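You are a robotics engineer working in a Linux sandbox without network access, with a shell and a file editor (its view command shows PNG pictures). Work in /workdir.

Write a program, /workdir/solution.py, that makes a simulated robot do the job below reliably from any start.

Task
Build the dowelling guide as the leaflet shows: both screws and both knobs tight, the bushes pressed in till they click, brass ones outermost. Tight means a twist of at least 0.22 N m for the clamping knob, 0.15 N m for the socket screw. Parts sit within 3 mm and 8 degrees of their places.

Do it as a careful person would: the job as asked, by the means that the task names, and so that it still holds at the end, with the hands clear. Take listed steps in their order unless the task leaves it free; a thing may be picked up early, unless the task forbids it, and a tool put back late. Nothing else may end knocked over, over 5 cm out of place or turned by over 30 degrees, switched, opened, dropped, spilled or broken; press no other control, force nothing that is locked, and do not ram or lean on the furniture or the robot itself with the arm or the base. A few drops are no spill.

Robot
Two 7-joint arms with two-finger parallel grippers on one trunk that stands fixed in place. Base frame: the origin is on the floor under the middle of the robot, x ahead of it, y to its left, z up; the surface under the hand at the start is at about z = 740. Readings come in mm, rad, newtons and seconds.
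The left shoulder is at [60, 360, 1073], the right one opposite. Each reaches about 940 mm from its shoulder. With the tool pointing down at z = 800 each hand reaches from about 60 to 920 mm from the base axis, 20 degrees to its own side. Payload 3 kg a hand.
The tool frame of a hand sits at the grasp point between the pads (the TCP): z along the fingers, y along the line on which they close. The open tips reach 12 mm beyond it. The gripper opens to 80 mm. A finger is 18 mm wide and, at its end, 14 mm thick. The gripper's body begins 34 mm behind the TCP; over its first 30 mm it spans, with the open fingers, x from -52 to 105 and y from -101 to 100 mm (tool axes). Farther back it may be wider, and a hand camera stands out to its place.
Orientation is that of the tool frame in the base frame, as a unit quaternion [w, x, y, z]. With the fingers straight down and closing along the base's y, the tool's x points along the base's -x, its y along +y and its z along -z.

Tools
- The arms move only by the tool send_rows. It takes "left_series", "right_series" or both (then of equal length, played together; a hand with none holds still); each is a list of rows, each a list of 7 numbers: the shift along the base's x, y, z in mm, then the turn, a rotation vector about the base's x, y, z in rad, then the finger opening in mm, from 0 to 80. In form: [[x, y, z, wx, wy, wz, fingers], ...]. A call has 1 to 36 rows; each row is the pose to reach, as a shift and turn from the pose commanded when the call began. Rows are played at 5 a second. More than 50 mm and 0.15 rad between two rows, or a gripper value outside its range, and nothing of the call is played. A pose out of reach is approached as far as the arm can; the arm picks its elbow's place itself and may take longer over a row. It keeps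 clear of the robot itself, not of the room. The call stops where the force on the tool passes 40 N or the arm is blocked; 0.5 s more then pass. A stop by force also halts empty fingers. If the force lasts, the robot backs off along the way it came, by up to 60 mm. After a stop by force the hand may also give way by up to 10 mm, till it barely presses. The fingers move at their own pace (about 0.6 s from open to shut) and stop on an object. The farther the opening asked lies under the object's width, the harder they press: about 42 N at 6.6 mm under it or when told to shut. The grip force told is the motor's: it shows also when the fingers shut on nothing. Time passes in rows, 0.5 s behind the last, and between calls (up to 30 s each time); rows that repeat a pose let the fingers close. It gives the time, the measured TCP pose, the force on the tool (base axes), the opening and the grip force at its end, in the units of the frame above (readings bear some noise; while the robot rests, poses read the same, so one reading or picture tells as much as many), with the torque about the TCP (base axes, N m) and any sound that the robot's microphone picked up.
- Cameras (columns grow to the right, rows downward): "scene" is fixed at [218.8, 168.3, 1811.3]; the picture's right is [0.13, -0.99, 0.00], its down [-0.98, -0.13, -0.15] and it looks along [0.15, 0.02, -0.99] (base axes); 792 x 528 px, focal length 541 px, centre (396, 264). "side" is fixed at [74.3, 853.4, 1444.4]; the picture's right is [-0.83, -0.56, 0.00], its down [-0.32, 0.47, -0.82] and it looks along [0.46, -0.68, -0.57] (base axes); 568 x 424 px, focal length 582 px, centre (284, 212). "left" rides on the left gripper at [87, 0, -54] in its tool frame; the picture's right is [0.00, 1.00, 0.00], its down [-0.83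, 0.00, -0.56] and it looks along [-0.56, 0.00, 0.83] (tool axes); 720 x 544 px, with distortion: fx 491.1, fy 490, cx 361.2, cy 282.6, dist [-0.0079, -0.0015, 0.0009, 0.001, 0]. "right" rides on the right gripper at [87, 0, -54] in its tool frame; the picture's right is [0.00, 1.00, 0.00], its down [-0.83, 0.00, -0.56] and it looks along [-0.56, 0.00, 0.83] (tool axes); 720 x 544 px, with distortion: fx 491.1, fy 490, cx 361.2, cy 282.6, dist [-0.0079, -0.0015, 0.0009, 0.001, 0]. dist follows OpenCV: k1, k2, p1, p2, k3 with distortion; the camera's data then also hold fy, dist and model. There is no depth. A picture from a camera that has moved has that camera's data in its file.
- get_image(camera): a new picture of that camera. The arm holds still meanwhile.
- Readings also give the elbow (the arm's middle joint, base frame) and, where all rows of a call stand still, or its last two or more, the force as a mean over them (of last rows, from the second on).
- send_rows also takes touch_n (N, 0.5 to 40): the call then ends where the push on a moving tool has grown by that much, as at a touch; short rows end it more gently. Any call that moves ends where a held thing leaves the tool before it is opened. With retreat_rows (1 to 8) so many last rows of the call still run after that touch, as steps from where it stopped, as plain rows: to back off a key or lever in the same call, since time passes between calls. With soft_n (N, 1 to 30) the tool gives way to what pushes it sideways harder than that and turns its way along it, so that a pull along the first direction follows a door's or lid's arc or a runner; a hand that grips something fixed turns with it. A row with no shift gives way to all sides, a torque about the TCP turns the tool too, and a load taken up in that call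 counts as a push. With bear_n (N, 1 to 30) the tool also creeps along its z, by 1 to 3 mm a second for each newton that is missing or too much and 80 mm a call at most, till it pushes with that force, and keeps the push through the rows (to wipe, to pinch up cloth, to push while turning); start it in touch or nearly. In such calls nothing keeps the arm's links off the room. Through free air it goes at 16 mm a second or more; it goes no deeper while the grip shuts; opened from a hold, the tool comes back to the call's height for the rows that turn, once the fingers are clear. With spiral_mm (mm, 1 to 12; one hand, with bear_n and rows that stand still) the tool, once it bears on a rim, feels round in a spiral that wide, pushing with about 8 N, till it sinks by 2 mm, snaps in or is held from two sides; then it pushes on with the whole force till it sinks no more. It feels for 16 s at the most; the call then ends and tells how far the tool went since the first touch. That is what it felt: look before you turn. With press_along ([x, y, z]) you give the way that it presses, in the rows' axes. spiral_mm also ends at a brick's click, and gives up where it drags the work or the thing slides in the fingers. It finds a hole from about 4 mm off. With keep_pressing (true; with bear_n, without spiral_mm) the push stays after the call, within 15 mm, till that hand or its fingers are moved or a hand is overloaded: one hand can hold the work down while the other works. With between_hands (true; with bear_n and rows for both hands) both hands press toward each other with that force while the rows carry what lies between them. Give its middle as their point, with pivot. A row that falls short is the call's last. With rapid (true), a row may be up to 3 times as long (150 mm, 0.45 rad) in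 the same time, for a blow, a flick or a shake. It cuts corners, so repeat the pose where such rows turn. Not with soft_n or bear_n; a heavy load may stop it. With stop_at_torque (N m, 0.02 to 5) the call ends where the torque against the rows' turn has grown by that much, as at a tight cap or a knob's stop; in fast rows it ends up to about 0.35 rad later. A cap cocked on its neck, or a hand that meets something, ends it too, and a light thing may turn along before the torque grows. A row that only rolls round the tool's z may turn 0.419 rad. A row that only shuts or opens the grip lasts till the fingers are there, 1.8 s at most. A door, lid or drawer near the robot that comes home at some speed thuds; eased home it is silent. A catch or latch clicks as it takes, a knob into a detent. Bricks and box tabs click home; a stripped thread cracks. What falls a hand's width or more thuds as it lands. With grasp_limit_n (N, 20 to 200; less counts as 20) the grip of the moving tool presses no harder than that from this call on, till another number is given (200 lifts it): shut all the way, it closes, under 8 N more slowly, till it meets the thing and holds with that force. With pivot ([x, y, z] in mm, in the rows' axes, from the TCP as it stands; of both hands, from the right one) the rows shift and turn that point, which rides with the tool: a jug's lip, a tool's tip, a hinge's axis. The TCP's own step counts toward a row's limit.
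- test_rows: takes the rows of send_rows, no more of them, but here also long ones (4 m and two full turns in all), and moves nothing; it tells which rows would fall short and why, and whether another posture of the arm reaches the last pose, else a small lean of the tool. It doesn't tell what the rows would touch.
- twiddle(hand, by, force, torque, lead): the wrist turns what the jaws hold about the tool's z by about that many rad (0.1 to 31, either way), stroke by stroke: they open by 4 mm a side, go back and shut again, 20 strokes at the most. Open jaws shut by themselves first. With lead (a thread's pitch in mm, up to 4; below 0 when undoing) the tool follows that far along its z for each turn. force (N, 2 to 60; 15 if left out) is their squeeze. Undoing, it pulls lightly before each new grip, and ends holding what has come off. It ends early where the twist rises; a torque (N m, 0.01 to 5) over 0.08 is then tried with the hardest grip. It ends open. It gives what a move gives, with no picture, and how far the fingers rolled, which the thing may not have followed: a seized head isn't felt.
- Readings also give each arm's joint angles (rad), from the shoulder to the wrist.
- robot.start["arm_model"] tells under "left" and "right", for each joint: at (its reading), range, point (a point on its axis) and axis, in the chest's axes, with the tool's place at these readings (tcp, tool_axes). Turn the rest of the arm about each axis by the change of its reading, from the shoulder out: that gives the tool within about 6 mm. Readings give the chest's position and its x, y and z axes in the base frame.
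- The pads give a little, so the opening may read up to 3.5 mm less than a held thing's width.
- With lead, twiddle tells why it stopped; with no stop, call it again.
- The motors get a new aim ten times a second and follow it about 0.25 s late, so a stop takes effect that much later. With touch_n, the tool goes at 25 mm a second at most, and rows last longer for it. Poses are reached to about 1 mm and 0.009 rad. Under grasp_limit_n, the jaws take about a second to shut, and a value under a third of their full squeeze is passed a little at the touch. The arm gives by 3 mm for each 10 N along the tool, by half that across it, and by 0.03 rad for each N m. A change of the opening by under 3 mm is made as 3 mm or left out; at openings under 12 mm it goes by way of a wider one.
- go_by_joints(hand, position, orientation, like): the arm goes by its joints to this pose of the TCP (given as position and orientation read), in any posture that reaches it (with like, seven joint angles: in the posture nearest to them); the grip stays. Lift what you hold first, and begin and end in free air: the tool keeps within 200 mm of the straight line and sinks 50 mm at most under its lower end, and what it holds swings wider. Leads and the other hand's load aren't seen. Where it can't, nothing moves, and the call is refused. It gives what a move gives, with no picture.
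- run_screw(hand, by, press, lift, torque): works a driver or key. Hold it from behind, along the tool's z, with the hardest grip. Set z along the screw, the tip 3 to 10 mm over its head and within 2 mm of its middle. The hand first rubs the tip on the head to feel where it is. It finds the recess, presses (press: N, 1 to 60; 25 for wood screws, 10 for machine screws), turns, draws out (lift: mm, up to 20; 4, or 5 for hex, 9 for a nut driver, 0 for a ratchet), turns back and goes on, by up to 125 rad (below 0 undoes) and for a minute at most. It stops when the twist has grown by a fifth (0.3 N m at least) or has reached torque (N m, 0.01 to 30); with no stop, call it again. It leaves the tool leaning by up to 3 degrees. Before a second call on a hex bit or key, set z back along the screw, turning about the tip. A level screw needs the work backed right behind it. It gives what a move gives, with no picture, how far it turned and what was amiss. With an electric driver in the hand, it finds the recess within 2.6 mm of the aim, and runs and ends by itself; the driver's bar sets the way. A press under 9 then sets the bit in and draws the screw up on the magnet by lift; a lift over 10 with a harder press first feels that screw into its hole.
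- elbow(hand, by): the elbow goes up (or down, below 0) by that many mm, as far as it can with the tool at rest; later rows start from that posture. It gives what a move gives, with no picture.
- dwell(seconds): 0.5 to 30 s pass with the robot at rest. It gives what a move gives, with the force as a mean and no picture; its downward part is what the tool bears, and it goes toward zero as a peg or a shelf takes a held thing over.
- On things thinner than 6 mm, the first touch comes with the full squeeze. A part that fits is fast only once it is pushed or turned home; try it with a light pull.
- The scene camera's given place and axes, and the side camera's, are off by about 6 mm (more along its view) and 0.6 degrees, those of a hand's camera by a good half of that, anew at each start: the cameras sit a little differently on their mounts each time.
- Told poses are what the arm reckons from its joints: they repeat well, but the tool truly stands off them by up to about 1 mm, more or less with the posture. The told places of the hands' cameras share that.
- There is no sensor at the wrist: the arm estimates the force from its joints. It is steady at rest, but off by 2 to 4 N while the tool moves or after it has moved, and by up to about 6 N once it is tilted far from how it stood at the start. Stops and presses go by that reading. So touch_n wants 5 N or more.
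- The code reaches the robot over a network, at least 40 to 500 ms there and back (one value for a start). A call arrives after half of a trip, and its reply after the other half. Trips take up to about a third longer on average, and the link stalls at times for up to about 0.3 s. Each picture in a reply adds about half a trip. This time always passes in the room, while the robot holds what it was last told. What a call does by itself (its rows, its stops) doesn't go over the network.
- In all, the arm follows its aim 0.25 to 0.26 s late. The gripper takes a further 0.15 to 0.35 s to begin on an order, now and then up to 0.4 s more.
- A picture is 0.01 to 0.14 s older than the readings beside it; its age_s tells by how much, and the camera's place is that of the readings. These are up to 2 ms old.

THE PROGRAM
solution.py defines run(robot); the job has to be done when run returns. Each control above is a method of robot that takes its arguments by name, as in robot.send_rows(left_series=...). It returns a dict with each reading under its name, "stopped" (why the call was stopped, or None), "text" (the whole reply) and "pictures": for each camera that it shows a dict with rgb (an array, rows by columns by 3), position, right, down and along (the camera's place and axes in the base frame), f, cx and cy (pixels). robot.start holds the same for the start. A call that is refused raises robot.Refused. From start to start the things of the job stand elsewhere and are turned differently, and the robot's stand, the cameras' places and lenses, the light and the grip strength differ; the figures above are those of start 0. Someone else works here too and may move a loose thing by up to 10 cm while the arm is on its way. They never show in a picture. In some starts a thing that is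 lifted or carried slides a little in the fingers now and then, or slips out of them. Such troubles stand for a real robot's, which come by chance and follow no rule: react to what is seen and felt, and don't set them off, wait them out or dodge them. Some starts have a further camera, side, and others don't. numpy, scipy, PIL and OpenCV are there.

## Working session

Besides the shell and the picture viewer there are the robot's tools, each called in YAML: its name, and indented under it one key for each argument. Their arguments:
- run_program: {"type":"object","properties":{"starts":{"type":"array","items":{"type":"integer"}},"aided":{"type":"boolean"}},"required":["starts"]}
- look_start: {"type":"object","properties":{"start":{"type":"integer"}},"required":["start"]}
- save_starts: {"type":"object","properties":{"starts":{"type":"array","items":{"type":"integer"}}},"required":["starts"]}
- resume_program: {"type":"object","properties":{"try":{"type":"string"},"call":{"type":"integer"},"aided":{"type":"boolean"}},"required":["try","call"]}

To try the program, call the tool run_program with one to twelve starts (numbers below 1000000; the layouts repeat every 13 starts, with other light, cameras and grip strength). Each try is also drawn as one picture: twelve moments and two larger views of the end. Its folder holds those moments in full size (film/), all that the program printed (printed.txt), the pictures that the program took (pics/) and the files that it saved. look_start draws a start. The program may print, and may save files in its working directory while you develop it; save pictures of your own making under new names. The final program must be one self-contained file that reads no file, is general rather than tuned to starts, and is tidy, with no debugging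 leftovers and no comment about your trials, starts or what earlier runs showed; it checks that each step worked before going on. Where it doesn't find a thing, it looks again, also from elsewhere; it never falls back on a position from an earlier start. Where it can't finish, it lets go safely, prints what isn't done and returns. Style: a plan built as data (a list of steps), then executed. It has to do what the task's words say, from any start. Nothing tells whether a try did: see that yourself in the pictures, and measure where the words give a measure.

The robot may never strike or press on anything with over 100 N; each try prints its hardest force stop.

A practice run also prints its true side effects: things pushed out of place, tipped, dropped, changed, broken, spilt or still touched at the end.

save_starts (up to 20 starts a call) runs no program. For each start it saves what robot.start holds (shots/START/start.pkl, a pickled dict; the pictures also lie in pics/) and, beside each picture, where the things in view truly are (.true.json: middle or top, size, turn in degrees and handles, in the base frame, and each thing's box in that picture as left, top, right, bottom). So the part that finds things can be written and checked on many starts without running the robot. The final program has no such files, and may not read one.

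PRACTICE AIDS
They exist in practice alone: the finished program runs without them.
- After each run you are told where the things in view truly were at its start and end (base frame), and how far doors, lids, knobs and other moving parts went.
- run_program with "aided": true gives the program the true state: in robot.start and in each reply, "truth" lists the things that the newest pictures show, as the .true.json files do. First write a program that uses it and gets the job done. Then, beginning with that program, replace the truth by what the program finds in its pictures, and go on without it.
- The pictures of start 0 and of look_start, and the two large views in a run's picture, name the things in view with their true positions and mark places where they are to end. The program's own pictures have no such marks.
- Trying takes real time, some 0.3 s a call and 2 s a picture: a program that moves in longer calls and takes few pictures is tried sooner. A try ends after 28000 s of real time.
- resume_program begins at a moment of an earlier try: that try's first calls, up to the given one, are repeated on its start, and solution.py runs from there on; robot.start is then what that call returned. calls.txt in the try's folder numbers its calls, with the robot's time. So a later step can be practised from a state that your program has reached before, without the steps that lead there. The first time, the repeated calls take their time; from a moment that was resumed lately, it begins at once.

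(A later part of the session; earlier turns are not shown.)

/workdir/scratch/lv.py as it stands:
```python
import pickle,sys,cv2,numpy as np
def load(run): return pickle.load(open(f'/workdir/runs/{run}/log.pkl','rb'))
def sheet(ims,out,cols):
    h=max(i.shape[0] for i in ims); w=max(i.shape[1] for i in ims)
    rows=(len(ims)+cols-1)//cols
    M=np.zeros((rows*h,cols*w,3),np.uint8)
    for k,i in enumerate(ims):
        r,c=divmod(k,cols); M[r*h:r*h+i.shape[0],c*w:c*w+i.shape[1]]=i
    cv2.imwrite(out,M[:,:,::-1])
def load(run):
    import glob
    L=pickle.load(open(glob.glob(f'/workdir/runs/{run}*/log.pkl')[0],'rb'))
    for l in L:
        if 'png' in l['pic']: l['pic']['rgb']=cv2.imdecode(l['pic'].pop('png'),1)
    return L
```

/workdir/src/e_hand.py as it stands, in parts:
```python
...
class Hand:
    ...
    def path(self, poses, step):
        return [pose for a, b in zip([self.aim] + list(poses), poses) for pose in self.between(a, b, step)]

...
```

run_program:
  starts: [0,4,5,6,7,8,9,11,12]
  aided: true

```text
start 0: the program ran to its end; ended at 42 s after 35 calls; force stops 0; side effects: none; picture: runs/016_start0/film.png
truly, at the start (base frame, mm): dowelling guide base middle [481.0, 115.0, 788.0], turned -90.0 degrees; aluminium stop bar middle [576.0, 126.0, 761.0], turned -86.0 degrees; blue guide plate middle [382.0, 115.0, 757.0], turned -90.0 degrees; spacer block middle [345.0, 270.0, 763.0], turned -128.0 degrees; wide washer middle [492.0, 300.0, 767.0], turned -90.0 degrees; spacer block middle [620.0, -22.0, 754.0], turned 90.0 degrees; wide washer middle [548.0, 300.0, 767.0], turned -90.0 degrees; clamping knob middle [423.0, 313.0, 765.0], turned 9.0 degrees; socket screw middle [627.0, 123.0, 746.0], turned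 168.0 degrees; clamping knob middle [286.0, 197.0, 765.0], turned -164.0 degrees; socket screw middle [332.0, -100.0, 757.0], turned -105.0 degrees; brass bush middle [265.0, 75.0, 753.0], turned -3.0 degrees; steel bush middle [263.0, -12.0, 753.0], turned 12.0 degrees; steel bush middle [530.0, 249.0, 762.0], turned 71.0 degrees; brass bush middle [324.0, -6.0, 762.0], turned -56.0 degrees; t-handle hex key middle [582.0, -75.0, 810.0], turned -90.0 degrees
truly, at the end (base frame, mm): dowelling guide base middle [481.0, 115.0, 788.0], turned -90.0 degrees; aluminium stop bar middle [576.0, 126.0, 761.0], turned -86.0 degrees; blue guide plate middle [382.0, 115.0, 757.0], turned -90.0 degrees; spacer block middle [345.0, 270.0, 763.0], turned -128.0 degrees; wide washer middle [492.0, 300.0, 767.0], turned -90.0 degrees; spacer block middle [620.0, -22.0, 754.0], turned 90.0 degrees; wide washer middle [548.0, 300.0, 767.0], turned -90.0 degrees; clamping knob middle [423.0, 313.0, 765.0], turned 9.0 degrees; socket screw middle [627.0, 123.0, 746.0], turned 168.0 degrees; clamping knob middle [286.0, 197.0, 765.0], turned -164.0 degrees; socket screw middle [332.0, -100.0, 757.0], turned -105.0 degrees; brass bush middle [265.0, 75.0, 753.0], turned -3.0 degrees; steel bush middle [263.0, -12.0, 753.0], turned 12.0 degrees; steel bush middle [530.0, 249.0, 762.0], turned 71.0 degrees; brass bush middle [324.0, -6.0, 762.0], turned -56.0 degrees; parts board middle [440.0, 115.0, 747.0], turned -90.0 degrees
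plate [380.26 108.86 762.  ] 4956 [np.int32(100), np.int32(192), np.int32(4956)]
t 41.6 real 44.92281794548035 from 7945.027108192444

start 4: the program crashed; ended at 0 s after 1 calls; force stops 0; side effects: none; picture: runs/016_start4/film.png
truly, at the start (base frame, mm): dowelling guide base middle [531.0, -85.0, 788.0], turned -90.0 degrees; aluminium stop bar middle [641.0, -48.0, 761.0], turned 54.0 degrees; blue guide plate middle [432.0, -85.0, 757.0], turned -90.0 degrees; spacer block middle [341.0, 48.0, 763.0], turned 158.0 degrees; wide washer middle [542.0, 100.0, 767.0], turned -90.0 degrees; spacer block middle [359.0, -190.0, 763.0], turned -10.0 degrees; wide washer middle [598.0, 100.0, 767.0], turned -90.0 degrees; clamping knob middle [405.0, 146.0, 765.0], turned 76.0 degrees; socket screw middle [672.0, -143.0, 748.0], turned -99.0 degrees; clamping knob middle [342.0, -247.0, 765.0], turned -117.0 degrees; socket screw middle [542.0, -231.0, 757.0], turned -30.0 degrees; brass bush middle [604.0, 51.0, 762.0], turned -111.0 degrees; steel bush middle [290.0, -77.0, 750.0], turned -14.0 degrees; steel bush middle [334.0, -147.0, 762.0], turned -95.0 degrees; brass bush middle [665.0, -208.0, 753.0], turned -107.0 degrees; t-handle hex key middle [632.0, -275.0, 810.0], turned -90.0 degrees
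truly, at the end (base frame, mm): dowelling guide base middle [531.0, -85.0, 788.0], turned -90.0 degrees; aluminium stop bar middle [641.0, -48.0, 761.0], turned 54.0 degrees; blue guide plate middle [432.0, -85.0, 757.0], turned -90.0 degrees; spacer block middle [341.0, 48.0, 763.0], turned 158.0 degrees; wide washer middle [542.0, 100.0, 767.0], turned -90.0 degrees; spacer block middle [359.0, -190.0, 763.0], turned -10.0 degrees; wide washer middle [598.0, 100.0, 767.0], turned -90.0 degrees; clamping knob middle [405.0, 146.0, 765.0], turned 76.0 degrees; socket screw middle [672.0, -143.0, 748.0], turned -99.0 degrees; clamping knob middle [342.0, -247.0, 765.0], turned -117.0 degrees; socket screw middle [542.0, -231.0, 757.0], turned -30.0 degrees; brass bush middle [604.0, 51.0, 762.0], turned -111.0 degrees; steel bush middle [290.0, -77.0, 750.0], turned -14.0 degrees; steel bush middle [334.0, -147.0, 762.0], turned -95.0 degrees; brass bush middle [665.0, -208.0, 753.0], turned -107.0 degrees; t-handle hex key middle [632.0, -275.0, 810.0], turned -90.0 degrees
Traceback (most recent call last):
  File "solution.py", line 381, in run
    both(L,R,Pose([390,200,1100],turn(Z,-35)@turn(Y,5)@DOWN),Pose([390,-200,1100],turn(Z,35)@turn(Y,5)@DOWN))
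    ~~~~^^^^^^^^^^^^^^^^^^^^^^^^^^^^^^^^^^^^^^^^^^^^^^^^^^^^^^^^^^^^^^^^^^^^^^^^^^^^^^^^^^^^^^^^^^^^^^^^^^^^^
  File "solution.py", line 374, in both
    r=L.call('send_rows',left_series=L.rows(pa),right_series=R.rows(pb)); L.aim,R.aim=a,b
  File "solution.py", line 295, in call
    reply = getattr(self.robot, control)(**arguments)
  File "solution.py", line 338, in g
    r=f(**kw); s.n+=1
Refused: 80.1 is not a number from 0 to 80

start 5: the program ran to its end; ended at 48 s after 35 calls; force stops 0; side effects: none; picture: runs/016_start5/film.png
truly, at the start (base frame, mm): dowelling guide base middle [531.0, 65.0, 788.0], turned -90.0 degrees; aluminium stop bar middle [643.0, 112.0, 761.0], turned -71.0 degrees; blue guide plate middle [432.0, 65.0, 757.0], turned -90.0 degrees; spacer block middle [313.0, 188.0, 758.0], turned 134.0 degrees; wide washer middle [542.0, 250.0, 767.0], turned -90.0 degrees; spacer block middle [299.0, 126.0, 753.0], turned 14.0 degrees; wide washer middle [598.0, 250.0, 767.0], turned -90.0 degrees; clamping knob middle [415.0, 299.0, 765.0], turned 45.0 degrees; socket screw middle [460.0, -170.0, 757.0], turned -179.0 degrees; clamping knob middle [447.0, -92.0, 765.0], turned 100.0 degrees; socket screw middle [611.0, -44.0, 757.0], turned -11.0 degrees; brass bush middle [284.0, 61.0, 750.0], turned -109.0 degrees; steel bush middle [338.0, -18.0, 762.0], turned 13.0 degrees; steel bush middle [460.0, 199.0, 762.0], turned 98.0 degrees; brass bush middle [673.0, 2.0, 753.0], turned -97.0 degrees; washer rest middle [570.0, 250.0, 759.0], turned 0.0 degrees
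truly, at the end (base frame, mm): dowelling guide base middle [531.0, 65.0, 788.0], turned -90.0 degrees; aluminium stop bar middle [643.0, 112.0, 761.0], turned -71.0 degrees; blue guide plate middle [432.0, 65.0, 757.0], turned -90.0 degrees; spacer block middle [313.0, 188.0, 758.0], turned 134.0 degrees; wide washer middle [542.0, 250.0, 767.0], turned -90.0 degrees; spacer block middle [299.0, 126.0, 753.0], turned 14.0 degrees; wide washer middle [598.0, 250.0, 767.0], turned -90.0 degrees; clamping knob middle [415.0, 299.0, 765.0], turned 45.0 degrees; socket screw middle [460.0, -170.0, 757.0], turned -179.0 degrees; clamping knob middle [447.0, -92.0, 765.0], turned 100.0 degrees; socket screw middle [611.0, -44.0, 757.0], turned -11.0 degrees; brass bush middle [284.0, 61.0, 750.0], turned -109.0 degrees; steel bush middle [338.0, -18.0, 762.0], turned 13.0 degrees; steel bush middle [460.0, 199.0, 762.0], turned 98.0 degrees; brass bush middle [673.0, 2.0, 753.0], turned -97.0 degrees; parts board middle [490.0, 65.0, 747.0], turned -90.0 degrees
plate [431.96  63.9  762.  ] 7988 [np.int32(408), np.int32(7988)]
t 47.6 real 49.485271692276 from 7957.569034576416

start 6: the program ran to its end; ended at 42 s after 35 calls; force stops 0; side effects: none; picture: runs/016_start6/film.png
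truly, at the start (base frame, mm): dowelling guide base middle [531.0, -35.0, 788.0], turned -90.0 degrees; aluminium stop bar middle [625.0, -35.0, 761.0], turned -90.0 degrees; blue guide plate middle [432.0, -35.0, 757.0], turned -90.0 degrees; spacer block middle [308.0, 103.0, 754.0], turned -94.0 degrees; wide washer middle [542.0, 150.0, 767.0], turned -90.0 degrees; spacer block middle [425.0, -209.0, 763.0], turned 33.0 degrees; wide washer middle [598.0, 150.0, 767.0], turned -90.0 degrees; clamping knob middle [315.0, 183.0, 756.0], turned 82.0 degrees; socket screw middle [540.0, -191.0, 757.0], turned 179.0 degrees; clamping knob middle [312.0, -114.0, 756.0], turned -88.0 degrees; socket screw middle [618.0, -146.0, 757.0], turned 92.0 degrees; brass bush middle [375.0, 170.0, 762.0], turned 78.0 degrees; steel bush middle [339.0, -2.0, 762.0], turned 79.0 degrees; steel bush middle [356.0, -43.0, 762.0], turned -90.0 degrees; brass bush middle [500.0, -172.0, 762.0], turned -55.0 degrees; t-handle hex key middle [632.0, -225.0, 810.0], turned -90.0 degrees
truly, at the end (base frame, mm): dowelling guide base middle [531.0, -35.0, 788.0], turned -90.0 degrees; aluminium stop bar middle [625.0, -35.0, 761.0], turned -90.0 degrees; blue guide plate middle [432.0, -35.0, 757.0], turned -90.0 degrees; spacer block middle [308.0, 103.0, 754.0], turned -94.0 degrees; wide washer middle [542.0, 150.0, 767.0], turned -90.0 degrees; spacer block middle [425.0, -209.0, 763.0], turned 33.0 degrees; wide washer middle [598.0, 150.0, 767.0], turned -90.0 degrees; clamping knob middle [315.0, 183.0, 756.0], turned 82.0 degrees; socket screw middle [540.0, -191.0, 757.0], turned 179.0 degrees; clamping knob middle [312.0, -114.0, 756.0], turned -88.0 degrees; socket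 screw middle [618.0, -146.0, 757.0], turned 92.0 degrees; brass bush middle [375.0, 170.0, 762.0], turned 78.0 degrees; steel bush middle [339.0, -2.0, 762.0], turned 79.0 degrees; steel bush middle [356.0, -43.0, 762.0], turned -90.0 degrees; brass bush middle [500.0, -172.0, 762.0], turned -55.0 degrees; parts board middle [490.0, -35.0, 747.0], turned -90.0 degrees
plate [427.99 -29.89 762.  ] 7380 [np.int32(2312), np.int32(7380)]
t 42.0 real 46.41545009613037 from 7921.908723831177

start 7: the program ran to its end; ended at 40 s after 35 calls; force stops 0; side effects: none; picture: runs/016_start7/film.png
truly, at the start (base frame, mm): dowelling guide base middle [531.0, 65.0, 788.0], turned -90.0 degrees; aluminium stop bar middle [625.0, 65.0, 761.0], turned -90.0 degrees; blue guide plate middle [432.0, 65.0, 757.0], turned -90.0 degrees; spacer block middle [350.0, 266.0, 763.0], turned 83.0 degrees; wide washer middle [542.0, 250.0, 767.0], turned -90.0 degrees; spacer block middle [365.0, -3.0, 763.0], turned 12.0 degrees; wide washer middle [598.0, 250.0, 767.0], turned -90.0 degrees; clamping knob middle [409.0, 287.0, 765.0], turned -46.0 degrees; socket screw middle [604.0, -47.0, 757.0], turned 45.0 degrees; clamping knob middle [438.0, -84.0, 765.0], turned 44.0 degrees; socket screw middle [671.0, 62.0, 746.0], turned -77.0 degrees; brass bush middle [419.0, -170.0, 762.0], turned 133.0 degrees; steel bush middle [501.0, 205.0, 762.0], turned -67.0 degrees; steel bush middle [330.0, 95.0, 762.0], turned 5.0 degrees; brass bush middle [427.0, 198.0, 762.0], turned -94.0 degrees; pale filler stick middle [416.0, 407.0, 765.0], turned 90.0 degrees
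truly, at the end (base frame, mm): dowelling guide base middle [531.0, 65.0, 788.0], turned -90.0 degrees; aluminium stop bar middle [625.0, 65.0, 761.0], turned -90.0 degrees; blue guide plate middle [432.0, 65.0, 757.0], turned -90.0 degrees; spacer block middle [350.0, 266.0, 763.0], turned 83.0 degrees; wide washer middle [542.0, 250.0, 767.0], turned -90.0 degrees; spacer block middle [365.0, -3.0, 763.0], turned 12.0 degrees; wide washer middle [598.0, 250.0, 767.0], turned -90.0 degrees; clamping knob middle [409.0, 287.0, 765.0], turned -46.0 degrees; socket screw middle [604.0, -47.0, 757.0], turned 45.0 degrees; clamping knob middle [438.0, -84.0, 765.0], turned 44.0 degrees; socket screw middle [671.0, 62.0, 746.0], turned -77.0 degrees; brass bush middle [419.0, -170.0, 762.0], turned 133.0 degrees; steel bush middle [501.0, 205.0, 762.0], turned -67.0 degrees; steel bush middle [330.0, 95.0, 762.0], turned 5.0 degrees; brass bush middle [427.0, 198.0, 762.0], turned -94.0 degrees; parts board middle [490.0, 65.0, 747.0], turned -90.0 degrees
plate [431.01  66.17 762.  ] 6752 [np.int32(208), np.int32(6752)]
t 40.1 real 43.5629460811615 from 7925.164964675903

start 8: the program ran to its end; ended at 50 s after 35 calls; force stops 0; side effects: none; picture: runs/016_start8/film.png
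truly, at the start (base frame, mm): dowelling guide base middle [581.0, -85.0, 788.0], turned -90.0 degrees; aluminium stop bar middle [700.0, -84.0, 761.0], turned -96.0 degrees; blue guide plate middle [482.0, -85.0, 757.0], turned -90.0 degrees; spacer block middle [507.0, 56.0, 763.0], turned 14.0 degrees; wide washer middle [592.0, 100.0, 767.0], turned -90.0 degrees; spacer block middle [410.0, -176.0, 763.0], turned -175.0 degrees; wide washer middle [648.0, 100.0, 767.0], turned -90.0 degrees; clamping knob middle [530.0, 117.0, 765.0], turned -89.0 degrees; socket screw middle [651.0, 47.0, 757.0], turned 24.0 degrees; clamping knob middle [411.0, -45.0, 765.0], turned -76.0 degrees; socket screw middle [452.0, -293.0, 757.0], turned 98.0 degrees; brass bush middle [428.0, 123.0, 762.0], turned -27.0 degrees; steel bush middle [655.0, -63.0, 762.0], turned -103.0 degrees; steel bush middle [384.0, -302.0, 762.0], turned 133.0 degrees; brass bush middle [361.0, -145.0, 753.0], turned -83.0 degrees; t-handle hex key middle [682.0, -275.0, 810.0], turned -90.0 degrees
truly, at the end (base frame, mm): dowelling guide base middle [581.0, -85.0, 788.0], turned -90.0 degrees; aluminium stop bar middle [700.0, -84.0, 761.0], turned -96.0 degrees; blue guide plate middle [482.0, -85.0, 757.0], turned -90.0 degrees; spacer block middle [507.0, 56.0, 763.0], turned 14.0 degrees; wide washer middle [592.0, 100.0, 767.0], turned -90.0 degrees; spacer block middle [410.0, -176.0, 763.0], turned -175.0 degrees; wide washer middle [648.0, 100.0, 767.0], turned -90.0 degrees; clamping knob middle [530.0, 117.0, 765.0], turned -89.0 degrees; socket screw middle [651.0, 47.0, 757.0], turned 24.0 degrees; clamping knob middle [411.0, -45.0, 765.0], turned -76.0 degrees; socket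 screw middle [452.0, -293.0, 757.0], turned 98.0 degrees; brass bush middle [428.0, 123.0, 762.0], turned -27.0 degrees; steel bush middle [655.0, -63.0, 762.0], turned -103.0 degrees; steel bush middle [384.0, -302.0, 762.0], turned 133.0 degrees; brass bush middle [361.0, -145.0, 753.0], turned -83.0 degrees; parts board middle [540.0, -85.0, 747.0], turned -90.0 degrees
plate [480.14 -79.34 762.  ] 7608 [np.int32(24), np.int32(2332), np.int32(7608)]
t 49.7 real 51.47825503349304 from 7945.23299074173

start 9: the program ran to its end; ended at 51 s after 35 calls; force stops 0; side effects: none; picture: runs/016_start9/film.png
truly, at the start (base frame, mm): dowelling guide base middle [581.0, -35.0, 788.0], turned -90.0 degrees; aluminium stop bar middle [675.0, -35.0, 761.0], turned -90.0 degrees; blue guide plate middle [482.0, -35.0, 757.0], turned -90.0 degrees; spacer block middle [418.0, 78.0, 763.0], turned 122.0 degrees; wide washer middle [592.0, 150.0, 767.0], turned -90.0 degrees; spacer block middle [409.0, -234.0, 763.0], turned -174.0 degrees; wide washer middle [648.0, 150.0, 767.0], turned -90.0 degrees; clamping knob middle [519.0, 116.0, 765.0], turned -163.0 degrees; socket screw middle [594.0, -271.0, 757.0], turned -124.0 degrees; clamping knob middle [411.0, -8.0, 765.0], turned -41.0 degrees; socket screw middle [481.0, -243.0, 757.0], turned 33.0 degrees; brass bush middle [697.0, 63.0, 762.0], turned -21.0 degrees; steel bush middle [647.0, 101.0, 762.0], turned 150.0 degrees; steel bush middle [436.0, -169.0, 762.0], turned -126.0 degrees; brass bush middle [763.0, -91.0, 750.0], turned 158.0 degrees; t-handle hex key middle [682.0, -225.0, 810.0], turned -90.0 degrees
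truly, at the end (base frame, mm): dowelling guide base middle [581.0, -35.0, 788.0], turned -90.0 degrees; aluminium stop bar middle [675.0, -35.0, 761.0], turned -90.0 degrees; blue guide plate middle [482.0, -35.0, 757.0], turned -90.0 degrees; spacer block middle [418.0, 78.0, 763.0], turned 122.0 degrees; wide washer middle [592.0, 150.0, 767.0], turned -90.0 degrees; spacer block middle [409.0, -234.0, 763.0], turned -174.0 degrees; wide washer middle [648.0, 150.0, 767.0], turned -90.0 degrees; clamping knob middle [519.0, 116.0, 765.0], turned -163.0 degrees; socket screw middle [594.0, -271.0, 757.0], turned -124.0 degrees; clamping knob middle [411.0, -8.0, 765.0], turned -41.0 degrees; socket screw middle [481.0, -243.0, 757.0], turned 33.0 degrees; brass bush middle [697.0, 63.0, 762.0], turned -21.0 degrees; steel bush middle [647.0, 101.0, 762.0], turned 150.0 degrees; steel bush middle [436.0, -169.0, 762.0], turned -126.0 degrees; brass bush middle [763.0, -91.0, 750.0], turned 158.0 degrees; parts board middle [540.0, -35.0, 747.0], turned -90.0 degrees
plate [481.06 -30.67 762.  ] 8156 [np.int32(296), np.int32(648), np.int32(8156)]
t 50.4 real 50.8768093585968 from 7943.508353710175

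start 11: the program ran to its end; ended at 46 s after 35 calls; force stops 0; side effects: none; picture: runs/016_start11/film.png
truly, at the start (base frame, mm): dowelling guide base middle [481.0, 65.0, 788.0], turned -90.0 degrees; aluminium stop bar middle [590.0, 47.0, 761.0], turned 70.0 degrees; blue guide plate middle [382.0, 65.0, 757.0], turned -90.0 degrees; spacer block middle [252.0, 50.0, 754.0], turned -141.0 degrees; wide washer middle [492.0, 250.0, 767.0], turned -90.0 degrees; spacer block middle [261.0, -65.0, 758.0], turned -62.0 degrees; wide washer middle [548.0, 250.0, 767.0], turned -90.0 degrees; clamping knob middle [346.0, 297.0, 765.0], turned 134.0 degrees; socket screw middle [565.0, -55.0, 757.0], turned -51.0 degrees; clamping knob middle [305.0, -157.0, 765.0], turned -31.0 degrees; socket screw middle [250.0, -125.0, 747.0], turned 147.0 degrees; brass bush middle [569.0, 207.0, 762.0], turned 21.0 degrees; steel bush middle [513.0, 202.0, 762.0], turned 28.0 degrees; steel bush middle [383.0, -115.0, 762.0], turned -98.0 degrees; brass bush middle [262.0, 327.0, 749.0], turned 7.0 degrees; t-handle hex key middle [582.0, -125.0, 810.0], turned -90.0 degrees
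truly, at the end (base frame, mm): dowelling guide base middle [481.0, 65.0, 788.0], turned -90.0 degrees; aluminium stop bar middle [590.0, 47.0, 761.0], turned 70.0 degrees; blue guide plate middle [382.0, 65.0, 757.0], turned -90.0 degrees; spacer block middle [252.0, 50.0, 754.0], turned -141.0 degrees; wide washer middle [492.0, 250.0, 767.0], turned -90.0 degrees; spacer block middle [261.0, -65.0, 758.0], turned -62.0 degrees; wide washer middle [548.0, 250.0, 767.0], turned -90.0 degrees; clamping knob middle [346.0, 297.0, 765.0], turned 134.0 degrees; socket screw middle [565.0, -55.0, 757.0], turned -51.0 degrees; clamping knob middle [305.0, -157.0, 765.0], turned -31.0 degrees; socket screw middle [250.0, -125.0, 747.0], turned 147.0 degrees; brass bush middle [569.0, 207.0, 762.0], turned 21.0 degrees; steel bush middle [513.0, 202.0, 762.0], turned 28.0 degrees; steel bush middle [383.0, -115.0, 762.0], turned -98.0 degrees; brass bush middle [262.0, 327.0, 749.0], turned 7.0 degrees; parts board middle [440.0, 65.0, 747.0], turned -90.0 degrees
plate [384.06  59.67 762.  ] 6456 [np.int32(2004), np.int32(6456)]
t 45.7 real 51.27728199958801 from 7924.4345898628235

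start 12: the program ran to its end; ended at 45 s after 35 calls; force stops 0; side effects: none; picture: runs/016_start12/film.png
truly, at the start (base frame, mm): dowelling guide base middle [581.0, -85.0, 788.0], turned -90.0 degrees; aluminium stop bar middle [675.0, -85.0, 761.0], turned -90.0 degrees; blue guide plate middle [482.0, -85.0, 757.0], turned -90.0 degrees; spacer block middle [384.0, 49.0, 763.0], turned 113.0 degrees; wide washer middle [592.0, 100.0, 767.0], turned -90.0 degrees; spacer block middle [408.0, -279.0, 763.0], turned -110.0 degrees; wide washer middle [648.0, 100.0, 767.0], turned -90.0 degrees; clamping knob middle [475.0, 157.0, 765.0], turned -124.0 degrees; socket screw middle [370.0, -161.0, 753.0], turned 165.0 degrees; clamping knob middle [492.0, -303.0, 765.0], turned -86.0 degrees; socket screw middle [436.0, -141.0, 757.0], turned -131.0 degrees; brass bush middle [392.0, -88.0, 762.0], turned 0.0 degrees; steel bush middle [674.0, -183.0, 762.0], turned -124.0 degrees; steel bush middle [356.0, -281.0, 753.0], turned -103.0 degrees; brass bush middle [430.0, 30.0, 762.0], turned -21.0 degrees; washer rest middle [620.0, 100.0, 759.0], turned 0.0 degrees
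truly, at the end (base frame, mm): dowelling guide base middle [581.0, -85.0, 788.0], turned -90.0 degrees; aluminium stop bar middle [675.0, -85.0, 761.0], turned -90.0 degrees; blue guide plate middle [482.0, -85.0, 757.0], turned -90.0 degrees; spacer block middle [384.0, 49.0, 763.0], turned 113.0 degrees; wide washer middle [592.0, 100.0, 767.0], turned -90.0 degrees; spacer block middle [408.0, -279.0, 763.0], turned -110.0 degrees; wide washer middle [648.0, 100.0, 767.0], turned -90.0 degrees; clamping knob middle [475.0, 157.0, 765.0], turned -124.0 degrees; socket screw middle [370.0, -161.0, 753.0], turned 165.0 degrees; clamping knob middle [492.0, -303.0, 765.0], turned -86.0 degrees; socket screw middle [436.0, -141.0, 757.0], turned -131.0 degrees; brass bush middle [392.0, -88.0, 762.0], turned 0.0 degrees; steel bush middle [674.0, -183.0, 762.0], turned -124.0 degrees; steel bush middle [356.0, -281.0, 753.0], turned -103.0 degrees; brass bush middle [430.0, 30.0, 762.0], turned -21.0 degrees; parts board middle [540.0, -85.0, 747.0], turned -90.0 degrees
plate [482.1  -86.28 762.  ] 6692 [np.int32(144), np.int32(676), np.int32(6692)]
t 45.1 real 48.04466652870178 from 7921.3044691085815
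```

```bash
cd /workdir; ls runs; python3 - <<'E'
import sys; sys.path.insert(0,'scratch')
from lv import *
L=load('015_start10')
sheet([l['pic']['rgb'] for l in L if l['tag'] in('first',)]+[L[i]['pic']['rgb'] for i in (2,10,4,12)],'scratch/m1.png',2)
sheet([cv2.resize(l['pic']['rgb'],None,fx=.6,fy=.6) for l in L if l['tag'] in('calib',)],'scratch/m2.png',4)
E
```

```text
002_start10
003_start0
004_start0
005_start0
006_start0
007_start0
008_start0
009_start0
010_start0
011_start0
012_start0
013_start0
014_start0
015_start1
015_start10
015_start2
015_start3
016_start0
016_start11
016_start12
016_start4
016_start5
016_start6
016_start7
016_start8
016_start9
```

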